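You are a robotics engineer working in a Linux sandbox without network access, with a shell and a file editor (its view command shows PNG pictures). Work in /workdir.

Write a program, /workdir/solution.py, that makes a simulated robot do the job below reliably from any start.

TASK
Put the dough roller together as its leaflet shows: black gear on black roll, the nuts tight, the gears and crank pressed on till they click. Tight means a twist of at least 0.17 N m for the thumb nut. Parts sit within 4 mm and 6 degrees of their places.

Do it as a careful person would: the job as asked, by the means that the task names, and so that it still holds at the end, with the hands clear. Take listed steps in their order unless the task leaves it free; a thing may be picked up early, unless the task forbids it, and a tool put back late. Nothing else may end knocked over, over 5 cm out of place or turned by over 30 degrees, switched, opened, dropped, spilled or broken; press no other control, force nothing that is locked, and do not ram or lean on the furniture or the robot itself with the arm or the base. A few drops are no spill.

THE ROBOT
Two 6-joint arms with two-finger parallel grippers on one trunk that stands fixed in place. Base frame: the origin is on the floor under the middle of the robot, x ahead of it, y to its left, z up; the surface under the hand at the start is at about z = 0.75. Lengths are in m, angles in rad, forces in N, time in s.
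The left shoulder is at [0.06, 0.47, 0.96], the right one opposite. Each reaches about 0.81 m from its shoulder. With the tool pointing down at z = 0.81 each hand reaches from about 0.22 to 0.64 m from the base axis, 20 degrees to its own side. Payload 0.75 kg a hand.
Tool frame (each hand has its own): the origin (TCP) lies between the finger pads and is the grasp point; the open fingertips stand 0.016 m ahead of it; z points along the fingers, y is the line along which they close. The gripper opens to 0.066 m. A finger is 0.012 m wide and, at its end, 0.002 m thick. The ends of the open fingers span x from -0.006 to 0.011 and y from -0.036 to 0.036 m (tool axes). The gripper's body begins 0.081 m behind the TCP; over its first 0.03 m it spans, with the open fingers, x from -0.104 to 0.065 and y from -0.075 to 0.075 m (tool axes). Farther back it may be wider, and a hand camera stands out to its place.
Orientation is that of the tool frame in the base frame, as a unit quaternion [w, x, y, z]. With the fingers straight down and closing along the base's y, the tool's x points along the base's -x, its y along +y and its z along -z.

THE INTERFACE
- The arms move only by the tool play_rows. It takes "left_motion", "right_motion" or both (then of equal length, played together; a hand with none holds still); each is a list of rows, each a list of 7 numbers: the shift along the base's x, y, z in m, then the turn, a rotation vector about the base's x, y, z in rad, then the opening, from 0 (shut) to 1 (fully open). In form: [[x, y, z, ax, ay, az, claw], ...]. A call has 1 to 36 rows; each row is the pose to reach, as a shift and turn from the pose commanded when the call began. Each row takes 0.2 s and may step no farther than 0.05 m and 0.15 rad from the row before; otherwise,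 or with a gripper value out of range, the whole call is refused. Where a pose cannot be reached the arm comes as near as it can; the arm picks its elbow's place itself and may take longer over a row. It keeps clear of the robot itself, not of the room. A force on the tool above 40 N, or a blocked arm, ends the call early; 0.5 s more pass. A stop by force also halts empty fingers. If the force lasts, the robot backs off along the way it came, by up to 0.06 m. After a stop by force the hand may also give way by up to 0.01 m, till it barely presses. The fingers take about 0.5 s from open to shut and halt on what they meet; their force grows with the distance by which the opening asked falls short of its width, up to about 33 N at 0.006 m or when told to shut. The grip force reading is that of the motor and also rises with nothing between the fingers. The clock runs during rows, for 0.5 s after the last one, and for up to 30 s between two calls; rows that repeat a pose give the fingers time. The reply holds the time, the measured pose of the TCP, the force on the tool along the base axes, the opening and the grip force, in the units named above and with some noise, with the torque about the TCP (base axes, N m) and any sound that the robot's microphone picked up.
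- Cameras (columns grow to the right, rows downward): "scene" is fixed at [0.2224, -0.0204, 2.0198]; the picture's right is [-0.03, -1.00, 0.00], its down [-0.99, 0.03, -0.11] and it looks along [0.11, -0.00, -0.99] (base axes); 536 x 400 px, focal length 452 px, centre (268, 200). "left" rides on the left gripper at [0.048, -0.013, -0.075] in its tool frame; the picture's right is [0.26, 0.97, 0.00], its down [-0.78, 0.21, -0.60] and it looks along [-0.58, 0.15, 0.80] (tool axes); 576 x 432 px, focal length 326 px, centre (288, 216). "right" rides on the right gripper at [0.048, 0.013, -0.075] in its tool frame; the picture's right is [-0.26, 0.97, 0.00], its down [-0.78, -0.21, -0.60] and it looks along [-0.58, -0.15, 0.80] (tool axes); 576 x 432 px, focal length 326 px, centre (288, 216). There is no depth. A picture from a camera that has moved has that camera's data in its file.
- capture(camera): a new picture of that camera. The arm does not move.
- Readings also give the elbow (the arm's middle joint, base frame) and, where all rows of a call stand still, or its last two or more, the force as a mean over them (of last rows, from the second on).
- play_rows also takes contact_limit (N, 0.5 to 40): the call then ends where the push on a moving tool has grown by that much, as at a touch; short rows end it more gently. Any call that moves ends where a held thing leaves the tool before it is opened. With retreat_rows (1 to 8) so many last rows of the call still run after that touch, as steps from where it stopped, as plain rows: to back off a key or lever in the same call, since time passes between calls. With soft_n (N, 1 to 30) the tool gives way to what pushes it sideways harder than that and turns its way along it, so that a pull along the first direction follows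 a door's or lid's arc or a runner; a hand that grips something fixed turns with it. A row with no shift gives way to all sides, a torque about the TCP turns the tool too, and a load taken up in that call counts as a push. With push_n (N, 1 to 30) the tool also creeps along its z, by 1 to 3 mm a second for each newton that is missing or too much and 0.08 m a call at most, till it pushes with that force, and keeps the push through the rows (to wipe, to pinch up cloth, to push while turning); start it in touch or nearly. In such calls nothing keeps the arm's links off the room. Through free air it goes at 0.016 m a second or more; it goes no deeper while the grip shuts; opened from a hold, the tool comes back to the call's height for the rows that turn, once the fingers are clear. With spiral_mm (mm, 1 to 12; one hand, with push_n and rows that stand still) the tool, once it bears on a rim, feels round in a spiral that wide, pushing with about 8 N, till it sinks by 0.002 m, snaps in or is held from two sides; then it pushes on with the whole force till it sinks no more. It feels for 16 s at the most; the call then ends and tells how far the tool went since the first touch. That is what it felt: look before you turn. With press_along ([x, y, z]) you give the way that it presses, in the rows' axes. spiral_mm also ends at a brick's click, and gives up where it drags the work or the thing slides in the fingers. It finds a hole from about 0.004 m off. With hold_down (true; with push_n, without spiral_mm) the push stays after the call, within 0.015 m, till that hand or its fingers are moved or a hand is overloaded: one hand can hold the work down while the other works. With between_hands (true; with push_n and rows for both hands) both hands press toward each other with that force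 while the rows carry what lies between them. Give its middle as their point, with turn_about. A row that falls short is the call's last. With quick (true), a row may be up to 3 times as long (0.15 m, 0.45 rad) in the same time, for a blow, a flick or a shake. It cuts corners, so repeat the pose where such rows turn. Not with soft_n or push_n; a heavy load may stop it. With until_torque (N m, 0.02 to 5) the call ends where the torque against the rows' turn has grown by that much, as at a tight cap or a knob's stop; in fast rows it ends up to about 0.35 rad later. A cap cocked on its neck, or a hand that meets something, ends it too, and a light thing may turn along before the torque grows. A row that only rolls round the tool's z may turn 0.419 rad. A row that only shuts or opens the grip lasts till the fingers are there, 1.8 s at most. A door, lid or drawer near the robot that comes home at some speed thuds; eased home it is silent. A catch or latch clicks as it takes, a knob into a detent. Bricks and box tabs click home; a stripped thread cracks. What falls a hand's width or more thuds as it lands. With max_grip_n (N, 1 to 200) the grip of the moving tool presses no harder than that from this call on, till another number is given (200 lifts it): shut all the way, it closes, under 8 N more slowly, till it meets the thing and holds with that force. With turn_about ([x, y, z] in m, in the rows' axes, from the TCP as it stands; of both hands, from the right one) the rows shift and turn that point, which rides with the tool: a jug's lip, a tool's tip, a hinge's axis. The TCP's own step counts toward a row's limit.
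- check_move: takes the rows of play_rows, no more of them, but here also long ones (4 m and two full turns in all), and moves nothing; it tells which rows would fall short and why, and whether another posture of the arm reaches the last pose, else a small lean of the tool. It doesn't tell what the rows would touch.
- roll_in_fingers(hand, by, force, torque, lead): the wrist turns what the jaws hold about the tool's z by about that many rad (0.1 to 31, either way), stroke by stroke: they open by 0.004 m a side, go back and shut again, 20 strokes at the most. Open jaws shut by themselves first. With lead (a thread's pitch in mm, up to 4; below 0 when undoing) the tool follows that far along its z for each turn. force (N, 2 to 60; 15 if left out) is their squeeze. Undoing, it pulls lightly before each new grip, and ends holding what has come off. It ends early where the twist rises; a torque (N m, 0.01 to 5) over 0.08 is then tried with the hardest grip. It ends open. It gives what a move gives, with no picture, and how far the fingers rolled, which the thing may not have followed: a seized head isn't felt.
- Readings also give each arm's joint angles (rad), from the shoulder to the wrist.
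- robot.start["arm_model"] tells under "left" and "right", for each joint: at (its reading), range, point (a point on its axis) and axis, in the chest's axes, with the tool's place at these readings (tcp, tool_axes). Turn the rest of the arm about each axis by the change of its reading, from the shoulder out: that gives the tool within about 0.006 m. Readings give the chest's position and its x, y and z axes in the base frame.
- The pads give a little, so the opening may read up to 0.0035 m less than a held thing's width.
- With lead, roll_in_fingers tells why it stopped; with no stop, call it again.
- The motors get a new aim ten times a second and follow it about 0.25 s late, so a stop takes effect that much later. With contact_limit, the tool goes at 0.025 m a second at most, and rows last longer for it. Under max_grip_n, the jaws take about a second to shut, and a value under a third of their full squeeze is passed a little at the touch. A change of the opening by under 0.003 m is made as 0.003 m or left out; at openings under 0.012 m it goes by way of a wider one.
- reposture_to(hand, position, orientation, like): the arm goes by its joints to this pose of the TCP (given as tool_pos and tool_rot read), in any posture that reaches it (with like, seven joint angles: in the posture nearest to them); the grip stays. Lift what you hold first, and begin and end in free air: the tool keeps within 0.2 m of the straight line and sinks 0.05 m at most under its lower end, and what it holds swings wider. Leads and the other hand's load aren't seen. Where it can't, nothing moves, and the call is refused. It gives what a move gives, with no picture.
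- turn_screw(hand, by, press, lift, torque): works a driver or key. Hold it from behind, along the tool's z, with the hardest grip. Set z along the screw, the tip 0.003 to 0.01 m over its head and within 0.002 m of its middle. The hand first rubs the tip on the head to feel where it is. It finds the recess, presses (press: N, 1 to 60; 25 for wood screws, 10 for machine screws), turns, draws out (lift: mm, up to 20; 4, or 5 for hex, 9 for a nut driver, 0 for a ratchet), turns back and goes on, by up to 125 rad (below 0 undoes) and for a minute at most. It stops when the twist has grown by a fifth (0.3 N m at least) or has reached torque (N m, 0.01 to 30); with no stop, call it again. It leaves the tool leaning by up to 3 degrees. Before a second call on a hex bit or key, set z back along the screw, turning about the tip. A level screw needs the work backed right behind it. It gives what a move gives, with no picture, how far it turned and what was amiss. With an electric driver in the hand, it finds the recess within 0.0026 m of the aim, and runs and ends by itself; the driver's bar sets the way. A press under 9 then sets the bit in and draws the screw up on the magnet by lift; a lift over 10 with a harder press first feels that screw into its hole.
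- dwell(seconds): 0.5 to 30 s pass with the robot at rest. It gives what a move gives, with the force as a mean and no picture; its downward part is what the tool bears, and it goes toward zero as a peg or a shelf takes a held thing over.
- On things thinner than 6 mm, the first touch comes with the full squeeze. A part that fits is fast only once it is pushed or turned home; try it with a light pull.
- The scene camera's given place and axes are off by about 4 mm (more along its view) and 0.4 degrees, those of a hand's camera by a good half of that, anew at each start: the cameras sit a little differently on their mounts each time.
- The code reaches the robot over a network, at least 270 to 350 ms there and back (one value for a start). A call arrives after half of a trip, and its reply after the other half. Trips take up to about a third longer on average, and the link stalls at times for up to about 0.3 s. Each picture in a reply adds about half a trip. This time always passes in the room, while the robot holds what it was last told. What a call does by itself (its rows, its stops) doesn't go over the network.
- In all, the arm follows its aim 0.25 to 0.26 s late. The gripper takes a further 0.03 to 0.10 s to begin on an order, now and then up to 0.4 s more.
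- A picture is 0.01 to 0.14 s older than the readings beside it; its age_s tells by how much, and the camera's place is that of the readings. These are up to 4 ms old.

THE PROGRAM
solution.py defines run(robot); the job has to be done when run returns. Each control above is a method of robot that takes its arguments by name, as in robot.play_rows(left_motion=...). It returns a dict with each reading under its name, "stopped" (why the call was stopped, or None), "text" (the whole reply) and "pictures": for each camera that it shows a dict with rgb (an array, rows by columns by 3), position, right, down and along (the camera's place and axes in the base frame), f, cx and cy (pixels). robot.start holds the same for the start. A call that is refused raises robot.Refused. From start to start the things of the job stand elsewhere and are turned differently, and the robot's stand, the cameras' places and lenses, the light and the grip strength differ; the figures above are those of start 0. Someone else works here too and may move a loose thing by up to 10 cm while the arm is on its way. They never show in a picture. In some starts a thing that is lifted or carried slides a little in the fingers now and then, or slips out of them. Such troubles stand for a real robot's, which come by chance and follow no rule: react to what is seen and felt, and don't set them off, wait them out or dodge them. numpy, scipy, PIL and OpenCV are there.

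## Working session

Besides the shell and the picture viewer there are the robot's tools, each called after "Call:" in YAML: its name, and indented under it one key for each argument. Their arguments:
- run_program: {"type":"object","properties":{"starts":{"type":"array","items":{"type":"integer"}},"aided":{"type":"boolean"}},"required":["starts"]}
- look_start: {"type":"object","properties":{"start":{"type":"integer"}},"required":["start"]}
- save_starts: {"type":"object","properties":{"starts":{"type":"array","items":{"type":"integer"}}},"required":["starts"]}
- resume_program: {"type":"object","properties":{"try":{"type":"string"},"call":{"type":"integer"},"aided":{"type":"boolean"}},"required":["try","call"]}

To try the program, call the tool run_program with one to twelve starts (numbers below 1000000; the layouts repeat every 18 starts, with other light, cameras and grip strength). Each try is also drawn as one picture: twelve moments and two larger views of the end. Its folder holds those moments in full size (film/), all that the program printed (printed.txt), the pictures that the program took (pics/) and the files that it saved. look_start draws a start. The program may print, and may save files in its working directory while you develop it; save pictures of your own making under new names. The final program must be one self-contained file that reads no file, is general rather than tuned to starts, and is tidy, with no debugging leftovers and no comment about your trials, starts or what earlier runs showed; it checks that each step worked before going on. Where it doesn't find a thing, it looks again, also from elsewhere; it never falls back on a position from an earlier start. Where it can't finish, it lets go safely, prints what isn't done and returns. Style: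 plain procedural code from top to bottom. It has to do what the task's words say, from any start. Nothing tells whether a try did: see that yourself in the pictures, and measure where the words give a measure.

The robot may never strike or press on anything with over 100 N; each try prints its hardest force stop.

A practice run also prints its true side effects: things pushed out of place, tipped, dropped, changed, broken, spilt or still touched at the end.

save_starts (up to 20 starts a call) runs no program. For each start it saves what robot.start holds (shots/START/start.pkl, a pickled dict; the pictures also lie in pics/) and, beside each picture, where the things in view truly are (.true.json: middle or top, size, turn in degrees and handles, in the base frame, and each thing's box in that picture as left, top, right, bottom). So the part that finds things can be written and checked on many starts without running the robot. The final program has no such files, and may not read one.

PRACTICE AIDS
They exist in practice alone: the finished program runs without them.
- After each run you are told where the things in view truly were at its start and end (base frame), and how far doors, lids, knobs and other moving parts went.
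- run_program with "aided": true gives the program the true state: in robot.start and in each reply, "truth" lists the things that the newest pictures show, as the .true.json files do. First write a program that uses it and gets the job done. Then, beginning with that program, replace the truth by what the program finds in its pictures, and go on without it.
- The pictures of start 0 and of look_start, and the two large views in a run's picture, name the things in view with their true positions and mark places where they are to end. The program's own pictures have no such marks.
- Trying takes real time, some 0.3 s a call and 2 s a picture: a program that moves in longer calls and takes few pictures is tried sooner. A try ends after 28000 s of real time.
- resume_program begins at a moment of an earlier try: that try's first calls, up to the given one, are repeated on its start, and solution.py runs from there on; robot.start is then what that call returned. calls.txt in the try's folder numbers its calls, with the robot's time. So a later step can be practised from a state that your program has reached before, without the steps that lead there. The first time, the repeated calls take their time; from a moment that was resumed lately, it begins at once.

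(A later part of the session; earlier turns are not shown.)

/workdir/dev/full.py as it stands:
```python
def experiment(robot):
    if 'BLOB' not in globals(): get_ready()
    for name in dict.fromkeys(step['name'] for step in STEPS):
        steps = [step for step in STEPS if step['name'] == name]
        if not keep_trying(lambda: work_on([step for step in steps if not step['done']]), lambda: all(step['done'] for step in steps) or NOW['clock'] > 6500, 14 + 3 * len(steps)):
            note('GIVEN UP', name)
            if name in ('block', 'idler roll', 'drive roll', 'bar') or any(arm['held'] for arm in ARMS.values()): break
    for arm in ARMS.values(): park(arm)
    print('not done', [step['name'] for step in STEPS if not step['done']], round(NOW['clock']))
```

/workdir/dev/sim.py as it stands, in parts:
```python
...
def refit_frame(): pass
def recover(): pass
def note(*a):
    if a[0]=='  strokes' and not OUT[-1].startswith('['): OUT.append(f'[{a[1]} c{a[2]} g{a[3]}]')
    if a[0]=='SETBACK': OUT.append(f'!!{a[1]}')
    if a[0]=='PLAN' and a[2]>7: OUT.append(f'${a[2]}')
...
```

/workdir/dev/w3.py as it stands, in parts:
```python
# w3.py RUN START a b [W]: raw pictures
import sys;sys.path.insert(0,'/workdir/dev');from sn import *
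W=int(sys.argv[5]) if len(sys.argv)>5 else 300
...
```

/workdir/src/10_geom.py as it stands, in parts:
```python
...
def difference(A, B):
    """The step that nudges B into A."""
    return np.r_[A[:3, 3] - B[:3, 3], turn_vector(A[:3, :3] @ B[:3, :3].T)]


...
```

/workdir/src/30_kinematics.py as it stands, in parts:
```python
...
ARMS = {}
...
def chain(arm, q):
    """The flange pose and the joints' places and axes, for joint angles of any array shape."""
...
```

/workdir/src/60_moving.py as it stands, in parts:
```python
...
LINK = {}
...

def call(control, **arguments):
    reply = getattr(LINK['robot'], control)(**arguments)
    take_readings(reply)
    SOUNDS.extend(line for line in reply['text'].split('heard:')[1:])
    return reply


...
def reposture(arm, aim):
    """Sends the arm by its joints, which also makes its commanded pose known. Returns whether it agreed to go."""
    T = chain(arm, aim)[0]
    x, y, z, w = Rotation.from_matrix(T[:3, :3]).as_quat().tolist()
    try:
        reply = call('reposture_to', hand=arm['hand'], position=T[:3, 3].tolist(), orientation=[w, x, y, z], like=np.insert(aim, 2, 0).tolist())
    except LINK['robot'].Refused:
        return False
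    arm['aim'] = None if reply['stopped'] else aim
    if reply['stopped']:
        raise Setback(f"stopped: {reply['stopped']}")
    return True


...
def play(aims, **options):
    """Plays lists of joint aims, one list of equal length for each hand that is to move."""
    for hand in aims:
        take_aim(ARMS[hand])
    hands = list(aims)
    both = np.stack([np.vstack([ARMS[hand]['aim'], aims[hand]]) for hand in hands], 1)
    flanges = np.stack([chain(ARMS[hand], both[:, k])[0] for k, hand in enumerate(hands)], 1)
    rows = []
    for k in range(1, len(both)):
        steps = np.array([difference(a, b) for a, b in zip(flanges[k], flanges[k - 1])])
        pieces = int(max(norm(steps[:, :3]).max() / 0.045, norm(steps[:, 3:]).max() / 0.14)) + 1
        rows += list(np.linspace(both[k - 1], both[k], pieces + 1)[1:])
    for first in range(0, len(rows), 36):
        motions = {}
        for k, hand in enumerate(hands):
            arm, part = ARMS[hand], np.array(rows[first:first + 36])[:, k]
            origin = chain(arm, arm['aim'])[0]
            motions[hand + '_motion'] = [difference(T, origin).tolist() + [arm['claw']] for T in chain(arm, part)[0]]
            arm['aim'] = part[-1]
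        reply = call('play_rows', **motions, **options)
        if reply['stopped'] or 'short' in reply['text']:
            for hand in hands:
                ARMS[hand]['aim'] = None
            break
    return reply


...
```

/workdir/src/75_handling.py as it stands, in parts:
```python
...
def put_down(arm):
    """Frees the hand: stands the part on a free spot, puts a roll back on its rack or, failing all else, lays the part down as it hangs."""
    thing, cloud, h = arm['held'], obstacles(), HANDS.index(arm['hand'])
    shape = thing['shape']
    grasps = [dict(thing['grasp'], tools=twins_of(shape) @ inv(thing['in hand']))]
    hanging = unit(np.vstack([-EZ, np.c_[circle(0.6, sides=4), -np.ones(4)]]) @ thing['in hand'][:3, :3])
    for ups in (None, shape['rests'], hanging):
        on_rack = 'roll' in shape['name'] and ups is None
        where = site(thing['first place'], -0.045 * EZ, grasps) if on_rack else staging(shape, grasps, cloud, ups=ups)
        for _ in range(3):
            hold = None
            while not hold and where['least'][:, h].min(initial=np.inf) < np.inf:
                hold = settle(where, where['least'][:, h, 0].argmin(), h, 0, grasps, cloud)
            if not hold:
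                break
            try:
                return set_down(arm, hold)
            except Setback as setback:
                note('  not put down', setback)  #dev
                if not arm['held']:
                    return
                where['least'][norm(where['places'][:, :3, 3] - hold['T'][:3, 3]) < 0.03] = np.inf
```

```bash
cd /workdir && grep -h "REFUSED" runs/0{2[5-9],3[0-2]}_*/trace.txt | sed 's/^\[[^]]*\] //' | cut -c1-70 | sort | uniq -c | sort -rn | head; grep -h "Error" runs/0{2,3}*_*/trace.txt | cut -c1-150 | sort | uniq -c; python3 -c "import numpy as np; print(np.__version__, np.linalg.LinAlgError.__mro__)"; cat src/85_frame.py
```

```text
      1 REFUSED reposture_to it found no way there; nothing moved [1.037620148
      1 REFUSED reposture_to it found no way there; nothing moved [1.001863335
      1 REFUSED reposture_to it found no way there; nothing moved [0.975884727
      1 REFUSED reposture_to it found no way there; nothing moved [0.959767924
      1 REFUSED reposture_to it found no way there; nothing moved [0.720621012
      1 REFUSED reposture_to it found no way there; nothing moved [0.600914228
      1 REFUSED reposture_to it found no way there; nothing moved [0.529991063
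      1 REFUSED reposture_to it found no way there; nothing moved [0.389091060
      1 REFUSED reposture_to it found no way there; nothing moved [0.357234601
      1 REFUSED reposture_to it found no way there; nothing moved [0.251027730
2.3.5 (<class 'numpy.linalg.LinAlgError'>, <class 'ValueError'>, <class 'Exception'>, <class 'BaseException'>, <class 'object'>)


# ---------------------------------------------------------------- bringing the frame within reach

STUDS = np.array([(x, y, 0.114) for x in (-0.0701, 0.0701) for y in (-0.0441, 0.0441)])
FOOTPRINT = np.array([(x, y, 0) for x in np.linspace(-0.125, 0.125, 26) for y in np.linspace(-0.075, 0.075, 16)])


def working_place():
    """The place nearest to the frame's own from which each stud can be reached with a hand pointing straight down,
    and which leaves room for a hand between the frame and the robot."""
    T = frame_pose()
    xs, ys, yaws = np.meshgrid(np.arange(TABLE['near'] + 0.06, T[0, 3] + 0.005, 0.005), T[1, 3] + np.arange(-0.09, 0.091, 0.005),
                               np.arctan2(T[1, 0], T[0, 0]) + np.radians(np.arange(-12, 12.1, 2)))
    places = poses(np.c_[xs.ravel(), ys.ravel(), np.full(xs.size, T[2, 3])], turns(2, yaws.ravel()))

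    def placed(points):
        return points @ np.swapaxes(places[:, :3, :3], 1, 2) + places[:, None, :3, 3]
    reach = np.min([norm(placed(STUDS)[..., :2] - arm['shoulder'][:2]) for arm in ARMS.values()], 0).max(1)
    outline = placed(FOOTPRINT[[0, 7, 15, -16, -8, -1]])
    cost = norm(places[:, :3, 3] - T[:3, 3]) + 0.1 * np.abs(yaws.ravel() + np.pi / 2) + 300 * np.maximum(reach - 0.555, 0) ** 2
    cost += 3 * np.maximum(TABLE['near'] + 0.004 - outline[..., 0].min(1), 0) + 2 * np.maximum(0.39 - xs.ravel(), 0)
    for board in things_named('rack board', 'gear board'):
        gaps = (np.abs(apply(inv(board['T']), outline)[..., :2]) - board['shape']['solids'][0].max((0, 1))[:2]).max(-1).min(1)
        cost += 30 * np.maximum(0.012 - gaps, 0)
    return places[cost.argmin()]


def between_poses(A, B, count):
    return np.array([nudged(A, difference(B, A) * share) for share in np.linspace(0, 1, count)])


def corridor_to(place):
    return np.vstack([apply(T, FOOTPRINT) for T in between_poses(frame_pose(), place, 4)])


def frame_holds(place):
    """A grasp on the frame for each hand that suits the whole way to the place, with the hands clear of each other."""
    frame = things_named('frame')[0]
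    cloud, stops, options = obstacles(frame), between_poses(frame['T'], place, 3), []
    for arm in ARMS.values():
        options.append([])
        for grasp in grasps_of(frame['shape']):
            stances = [stance(arm, T @ grasp['tools'][0], grasp, -0.002 * EZ, cloud) for T in stops]
            if all(q is not None for _, q in stances) and np.abs(stances[0][1] - stances[-1][1]).max() < 1.5:
                qs = np.array([q for _, q in stances])
                options[-1].append(dict(arm=arm, grasp=grasp, q=qs[0], cost=grasp['cost'] + np.mean([cost for cost, _ in stances]),
                                        balls=arm_balls(arm, qs + joint_error(arm, qs))))
    pairs = [(a, b) for a in options[0] for b in options[1] if a['grasp']['point'][0] < 0 < b['grasp']['point'][0]
             and (norm(a['balls'][0][:, :, None] - b['balls'][0][:, None]) - a['balls'][1] - a['balls'][1][:, None]).min() > 0.015]
    if not pairs:
        raise Setback('no way to hold the frame')
    return min(pairs, key=lambda pair: pair[0]['cost'] + pair[1]['cost'])


def put_aside(thing, keep_out, ups=None):
    """Moves a loose part to a free spot away from some points."""
    inspect(thing)
    grasps, cloud = grasps_of(thing['shape']), obstacles(thing)
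    start, goal = site(thing['T'], way_out(thing), grasps), staging(thing['shape'], grasps, cloud, keep_out, ups)
    holds = cheapest_way(start, None, goal, grasps, cloud)[1]
    if not holds:
        return push_free(thing)
    pick(thing, holds[0])
    set_down(holds[0]['arm'], holds[1])


def drag(holds, place):
    """Slides the frame to a place with both hands."""
    frame, arms = things_named('frame')[0], [hold['arm'] for hold in holds]
    for arm, hold in zip(arms, holds):
        arm['claw'] = hold['grasp']['opening'] / OPEN
        on_frame = hold['grasp']['tools'][0]
        travel(arm, straight(arm, backed(frame['T'] @ on_frame, STAND_OFF), 0.02, hold['q'])[-1])
        tool = frame_seen(look(arm['hand'])) @ on_frame
        glide(arm, backed(tool, 0.02), within=0.0015)
        glide(arm, tool, 0.005, 0.002)
    if all([grip(arm, hold['grasp']) for arm, hold in zip(arms, holds)]):
        start, lead = frame['T'], np.zeros(6)
        seats = [inv(start) @ tool_of(arm) for arm in arms]
        before = np.array([apply(tool_of(arm), (0, 0, 0.01)) for arm in arms])
        for _ in range(12):
            change = difference(place, frame['T'])
            note('  drag', change * [1000, 1000, 1000, 57, 57, 57], lead[:3] * 1000, [NOW['read'][h + '_contact_force'] for h in ARMS])  #dev
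            if norm(change[:2]) < 0.003 and abs(change[5]) < 0.025:
                break
            goal = nudged(frame['T'], change * min(1, 0.05 / norm(change[:2])))
            stops = between_poses(frame['T'], nudged(goal, lead), 12)[1:]
            paths = {arm['hand']: aims_along(arm, [nearest_posture(arm, T @ on_frame, arm['q']) for T in stops])[0] for arm, on_frame in zip(arms, seats)}
            stopped = play(paths)['stopped']
            after = np.array([apply(tool_of(arm), (0, 0, 0.01)) for arm in arms])
            spin = np.cross(unit(before[1] - before[0]), unit(after[1] - after[0]))[2]
            frame['T'] = nudged(start, np.r_[(after - before).mean(0) * (1, 1, 0), 0, 0, np.arcsin(spin)], before.mean(0))
            lead = np.clip(lead + 0.8 * difference(goal, frame['T']), -np.array([0.025, 0.015, 0, 0, 0, 0.1]), [0.025, 0.015, 0, 0, 0, 0.1])
            if stopped:
                break
        play({arm['hand']: [resting_aim(arm, arm['q'])] * 2 for arm in arms})
    for arm, hold in zip(arms, holds):
        let_go(arm, hold['grasp']['opening'])


def refit_frame():
    """Measures the frame anew with both hands' cameras and adds the pictures to their calibration."""
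    frame, views = things_named('frame')[0], []
    for arm in ARMS.values():
        views += close_views(arm, apply(frame['T'], STUDS * (1, 1, 0.6)), 3, ())
    for reaches in ((16, 12, 8, 6, 4, 3), (4, 3, 2)):
        found = fit(views, frame['shape'], frame['T'], belief(LYING_FLAT), reaches, all_but(frame), 3)
        move_frame(found['T'])
        new = sightings_of(frame, views, found)
        calibrate(SIGHTINGS + new, views)
    note('frame refit', found['edges'], np.array([s['misfit'] for s in new]), truth_error(frame['shape'], frame['T']))  #dev
    SIGHTINGS.extend(new)


def forget_frame():
    """What was seen of the frame so far still calibrates the arms, but no longer tells where the frame is."""
    frame = things_named('frame')[0]
    before = dict(frame)
    SIGHTINGS[:] = [dict(s, thing=before) if s['thing'] is frame else s for s in SIGHTINGS]


def find_frame_again():
    for arm in ARMS.values():
        park(arm)
    forget_frame()
    scene = look('scene')
    move_frame(find_landmark(scene, 'frame', clues([scene], KINDS['frame'], 1, (), 0.07)[0], 0.06, 44)['T'])
    THINGS.pop()
    refit_frame()


def bring_frame_near():
    """Clears one part out of the frame's way or, once that is done or can't be done, drags the frame."""
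    place = working_place()
    corridor = corridor_to(place)
    for thing in lying_on(corridor[:, :2], 0.012):
        if apply(inv(frame_pose()), middle_of(thing))[1] < 0.06 and thing.get('in the way', 0) < 3:
            thing['in the way'] = thing.get('in the way', 0) + 1
            return put_aside(thing, np.vstack([corridor + shift for shift in (0.03 * EY, -0.03 * EY, -0.08 * EX)]))
    holds = frame_holds(place)
    forget_frame()
    drag(holds, place)
    refit_frame()
```

```bash
cd /workdir && ls -d runs/03[12]_* | while read d; do echo $d $(stat -c '%y' $d/trace.txt | cut -c1-19) $(tail -1 $d/trace.txt | cut -c1-30); done; cat src/65_survey.py
```

```text
runs/031_start27 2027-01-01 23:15:35 [1350 2900s cpu44 p57] RESULT
runs/032_start38 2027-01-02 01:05:47 [1538 3178s cpu161 p315] STEP
runs/032_start40 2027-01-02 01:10:21 [1601 3481s cpu191 p327] STEP
runs/032_start41 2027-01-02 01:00:12 [1402 2874s cpu134 p283] STEP
runs/032_start42 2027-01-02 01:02:56 [1410 2982s cpu173 p275] STEP
runs/032_start43 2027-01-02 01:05:12 [1394 3115s cpu194 p267] STEP
runs/032_start44 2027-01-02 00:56:36 [1308 2738s cpu108 p243] STEP
runs/032_start45 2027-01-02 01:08:15 [1565 3456s cpu232 p317] STEP
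runs/032_start47 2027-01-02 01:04:20 [1471 3064s cpu131 p295] STEP
runs/032_start48 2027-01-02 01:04:58 [1429 3155s cpu231 p275] STEP
runs/032_start54 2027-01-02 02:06:18 [2395 6814s cpu331 p914] SETBA
runs/032_start63 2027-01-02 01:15:15 [1707 3687s cpu191 p347] STEP
runs/032_start66 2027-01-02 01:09:21 [1538 3553s cpu249 p308] STEP


# ---------------------------------------------------------------- looking round

RNG = np.random.default_rng(1)
SIGHTINGS = []
SPOT_IN_PICTURE = unit([0, -0.25, 1])


def viewpoints(arm, targets, distances, steepness, margin, tries=600, lowest=0):
    """Random postures in which the hand's camera looks at one of the targets from free air."""
    azimuth, elevation = RNG.uniform(0, 2 * np.pi, tries), np.radians(RNG.uniform(*steepness, tries))
    R = turns(2, azimuth) @ turns(1, np.pi / 2 + elevation) @ turns(2, RNG.uniform(0, 2 * np.pi, tries))
    eyes = np.reshape(targets, (-1, 3))[RNG.integers(np.size(targets) // 3, size=tries)] - R[:, :, 2] * RNG.uniform(*distances, (tries, 1))
    tools = poses(eyes, R @ upright_turn(SPOT_IN_PICTURE)) @ inv(arm['mount'])
    qs = postures(arm, tools[(tools[:, 2, :] @ np.c_[hand_points(OPEN), np.ones(120)].T).min(1) > lowest]).reshape(-1, 6)
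    qs = qs[(np.abs(qs[:, 4]) > 0.3) & (np.abs(qs[:, 3]) < 1.9) & (qs[:, 2] > 0.45)][:tries // 4]
    return qs[clearance(arm, qs, OPEN, obstacles()[::4]) > margin] if len(qs) else qs


def joint_distance(qs, q):
    return norm((qs - q) * (2, 2, 1.5, 1, 1.5, 0.6))


def visit(arm, qs):
    """Takes a picture from each posture that can be reached, the nearest first."""
    views, qs = [], list(qs)
    park(other_arm(arm))
    while qs:
        try:
            travel(arm, qs.pop(int(joint_distance(np.array(qs), arm['q']).argmin())))
            views.append(look(arm['hand']))
        except Setback:
            pass
    return views


def sharpness_over(view, cells):
    rays = view['T'][:3, 3] - cells
    return in_sight(view, cells) * np.minimum(0.36 / norm(rays), 1) ** 2 * unit(rays)[:, 2] ** 2


def sweep(arm, cells, wanted, count):
    """Pictures that between them show these cells of the table; wanted tells how much each cell still needs."""
    park(other_arm(arm))
    qs = viewpoints(arm, cells, (0.3, 0.42), (55, 90), 0.025, 1500, 0.93)
    if not len(qs):
        return []
    covers = np.array([sharpness_over(dict(arm['sample view'], T=T), cells) for T in tool_pose(arm, qs) @ arm['mount']])
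    chosen = []
    for _ in range(count):
        best = np.argmax(covers @ wanted)
        chosen.append(qs[best])
        wanted *= 1 - 0.75 * covers[best]
        covers[joint_distance(qs, qs[best]) < 0.6] = 0
    return visit(arm, chosen)


def table_cells():
    cells = MAP[::8, ::8].reshape(-1, 3).astype(float)
    return cells[on_table(cells, 0) & (cells[:, 0] < TABLE['near'] + 0.53) & (cells[:, 1] < TABLE['right'] + 1.13)]


def survey():
    """Finds the frame and what stands round it, calibrates both arms on them and returns pictures of the whole table."""
    for arm in ARMS.values():
        reposture(arm, resting_aim(arm, arm['q']) - (0, 0.15, 0, 0, 0, 0))
        reposture(arm, resting_aim(arm, parking_posture(arm)))
    scene = look('scene')
    TABLE.update(right=-0.75)
    frame = find_landmark(scene, 'frame', clues([scene], KINDS['frame'], 1, (), 0.07)[0], 0.06, 36)
    for name, offset, reach in (('rack board', (0, 0.29, 0), 0.11), ('gear board', (0, -0.35, 0), 0.11), ('leaflet', (0.29, -0.04, 0), 0.12)):
        find_landmark(scene, name, frame['T'][:3, 3] + offset, reach, 26)
    TABLE.update(right=-0.56)
    views = [scene]
    sightings = sightings_of(frame, views, fit(views, frame['shape'], frame['T'], belief(LYING_FLAT), (3, 2), doubt=3))
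    for arm in ARMS.values():
        qs = viewpoints(arm, middle_of(frame), (0.27, 0.36), (42, 90), 0.028, 2000, 0.96)
        chosen = [qs[joint_distance(qs, arm['q']).argmin()]]
        while len(chosen) < 6:
            chosen.append(qs[np.min([joint_distance(qs, q) for q in chosen], 0).argmax()])
        seen = visit(arm, chosen)
        find_mount(arm, seen)
        arm['sample view'] = dict(seen[0], image=None, joints=dict(seen[0]['joints']))
        sightings += [sighting for view in seen for sighting in sight_frame(frame, view)]
        views += seen
    calibrate(sightings, views)
    find_table(views)
    cells = table_cells()
    wanted = np.prod([1 - 0.5 * sharpness_over(view, cells) for view in views], 0)
    for arm, count in ((ARMS['right'], 7), (ARMS['left'], 4)):
        views += sweep(arm, cells, wanted, count)
    for reaches in ((8, 6, 4, 3, 2), (3, 2)):
        sightings = []
        for thing in things_named('frame', 'rack board', 'gear board'):
            sightings += sightings_of(thing, views, fit(views, thing['shape'], thing['T'], belief(LYING_FLAT), reaches, all_but(thing), 3))
        calibrate(sightings, views)
    find_table(views)
    SIGHTINGS.extend(sightings)
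    return views


def look_round(centre=None, radius=0.0):
    """New pictures of the whole table, or of what lies within a radius of a spot."""
    cells = table_cells()
    cells = cells if centre is None else cells[norm(cells - centre) < radius]
    wanted, views = np.ones(len(cells)), []
    for arm in ARMS.values() if centre is None else [nearer_arm(centre)]:
        arm['claw'] = 1.0
        views += sweep(arm, cells, wanted, 6 if centre is None else 4) if len(cells) else []
    return views


PARTS = {'cover': 1, 'guard': 1, 'block': 2, 'bar': 2, 'idler roll': 1, 'drive roll': 1, 'black gear': 1, 'white gear': 1, 'crank': 1,
         'nut': 4, 'tray': 1, 'chute': 1}


def take_stock(views, least):
    """Adds the parts that the views show to the known things. Returns the names of those still missing."""
    for name, count in PARTS.items():
        missing = count - len(things_named(name))
        for found in find(views, name, missing) if missing else ():
            note('stock', name, round(found['quality'], 2), truth_error(KINDS[name], found['T']))  #dev
            if found['quality'] > least:
                THINGS.append(dict(shape=KINDS[name], T=settled(KINDS[name], found['T']), state='loose', views=[]))
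    return [name for name, count in PARTS.items() if len(things_named(name)) < count]


def nearer_arm(spot):
    return min(ARMS.values(), key=lambda arm: norm(spot - arm['shoulder']))


def close_views(arm, points, count, others, taken=()):
    """Pictures of some points from near by, each from another side than the pictures already taken."""
    spot = points.mean(0)
    radius = norm(points - spot).max()
    park(other_arm(arm))
    arm['claw'] = 1.0
    for farther in (0, 0.06, 0.12):
        qs = viewpoints(arm, spot, (0.11 + 0.8 * radius + farther, 0.16 + 1.6 * radius + farther), (32, 82), 0.016, 1600)
        if len(qs) > 12:
            break
    qs = qs[np.argsort(joint_distance(qs, arm['q']))[:50]]
    cameras = tool_pose(arm, qs) @ arm['mount']
    rays = cameras[:, :3, 3] - spot
    merits = np.array([unblocked(dict(arm['sample view'], T=T), points, others).mean() ** 2 for T in cameras]) / norm(rays)
    merits *= (0.5 + unit(rays)[:, 2]) / (1 + 0.15 * joint_distance(qs, arm['q']))
    sides, chosen = [unit(view['T'][:3, 3] - spot) for view in taken], []
    while len(chosen) < min(count, len(qs)):
        k = np.argmax(merits * np.prod([np.minimum(norm(unit(rays) - side) / 0.7, 1) for side in sides], 0))
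        chosen.append(qs[k])
        sides.append(unit(rays[k]))
    return visit(arm, chosen)


def marks_of(thing):
    return apply(thing['T'], thing['shape']['edge'][evenly(np.arange(len(thing['shape']['edge'])), 24)])


def inspect(thing):
    """Looks closely at a loose part to learn how it lies. If it is no longer there, it is searched for."""
    shape, others = thing['shape'], all_but(thing)
    for attempt in range(4):
        arm, views = nearer_arm(middle_of(thing)), []
        for count in (2, 1):
            views += close_views(arm, marks_of(thing), count, others, views)
            found = examine(views, shape, middle_of(thing), 0.008 + 0.3 * shape['radius'], others, [thing['T']])
            note('inspect', shape['name'], round(found['quality'], 2), found['quality'] and truth_error(shape, found['T']))  #dev
            found['quality'] and snap('inspect', found['views'], shape, found['seen'])  #dev
            if not 0.25 < found['quality'] < 0.6:
                break
        if found['quality'] > 0.45 - 0.03 * attempt:
            thing.update(T=settled(shape, found['T']), views=found['views'])
            return
        search(thing, look_round(middle_of(thing), 0.14) if attempt == 0 else look_round())
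    raise Setback(f"the {shape['name']} is not to be found")


def search(thing, views):
    """Looks for a part that is no longer where it was."""
    for found in find(views, thing['shape']['name'], 1, all_but(thing)):
        note('search', thing['shape']['name'], round(found['quality'], 2), truth_error(thing['shape'], found['T']))  #dev
        if found['quality'] > 0.3:
            thing['T'] = settled(thing['shape'], found['T'])
            thing.pop('way', None)
```

```bash
cd /workdir && cat > /tmp/e7.py <<'EOF'
import sys;sys.path.insert(0,'/workdir/dev');from ed import *
sub('60','''def call(control, **arguments):
    reply = getattr(LINK['robot'], control)(**arguments)
''','''class Refusal(Setback):
    """The robot did not accept a call, and nothing has moved."""


# A fit to a useless picture may break down with a ValueError, which is a setback like any other.
TROUBLES = (Setback, ValueError)


def call(control, **arguments):
    try:
        reply = getattr(LINK['robot'], control)(**arguments)
    except LINK['robot'].Refused as refusal:
        raise Refusal(f'{control} was refused: {refusal}')
''')
sub('60',"    except LINK['robot'].Refused:\n        return False","    except Refusal:\n        return False")
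sub('60','''        motions = {}
        for k, hand in enumerate(hands):
            arm, part = ARMS[hand], np.array(rows[first:first + 36])[:, k]
            origin = chain(arm, arm['aim'])[0]
            motions[hand + '_motion'] = [difference(T, origin).tolist() + [arm['claw']] for T in chain(arm, part)[0]]
            arm['aim'] = part[-1]
        reply = call('play_rows', **motions, **options)
        if reply['stopped'] or 'short' in reply['text']:
            for hand in hands:
                ARMS[hand]['aim'] = None
            break
''','''        motions, part = {}, np.array(rows[first:first + 36])
        for k, hand in enumerate(hands):
            arm = ARMS[hand]
            origin = chain(arm, arm['aim'])[0]
            motions[hand + '_motion'] = [difference(T, origin).tolist() + [arm['claw']] for T in chain(arm, part[:, k])[0]]
        reply = call('play_rows', **motions, **options)
        cut_short = reply['stopped'] or 'short' in reply['text']
        for k, hand in enumerate(hands):
            ARMS[hand]['aim'] = None if cut_short else part[-1, k]
        if cut_short:
            break
''')
sub('90','''            except Setback as setback:
                note('RECOVERY SETBACK', setback)  #dev
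                continue''','''            except TROUBLES:
                note('RECOVERY SETBACK', trouble())  #dev
                continue''')
sub('90','''        except Setback as setback:
            note('SETBACK', setback)  #dev''','''        except TROUBLES:
            note('SETBACK', trouble())  #dev''')
sub('90','''    except Setback as setback:
        print(f'Stopped: {setback}.')''','''    except TROUBLES as trouble:
        print(f'Stopped: {trouble}.')''')
sub('80','''    except Setback as setback:
        note('SETBACK in finishing', setback)  #dev''','''    except TROUBLES:
        note('SETBACK in finishing', trouble())  #dev''')
sub('75','''            except Setback as setback:
                note('  not put down', setback)  #dev''','''            except Setback:
                note('  not put down', trouble())  #dev''')
EOF
python3 /tmp/e7.py; cat >> dev/hooks.py <<'EOF'
def trouble(): e = sys.exc_info()[1]; return str(e) if isinstance(e, Setback) else 'ERROR ' + traceback.format_exc()
EOF
sed -i "s/NOW\['clock'\] > 6500/NOW['clock'] > 4700/" dev/full.py
grep -n "trouble\|def note" dev/sim.py dev/smoke.py dev/y3.py | head; sed -i "s/^def recover(): pass/def recover(): pass\ndef trouble(): return sys.exc_info()[1]/" dev/sim.py
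python3 dev/lint.py | grep -v "unused local"; ./build.sh dev/full.py && timeout 500 python3 dev/smoke.py 2>&1 | tail -4
```

```text
dev/sim.py:28:def note(*a):
unused ['FORCE_SECOND', 'SNAPS', 'TRUTH', 'across_x', 'pic', 'run', 'sys', 'truths']
3009 solution.py
[[-0.5  -0.36 -0.79  0.65]
 [ 0.87 -0.21 -0.45  0.18]
 [ 0.   -0.91  0.42  0.75]
 [ 0.    0.    0.    1.  ]]
```

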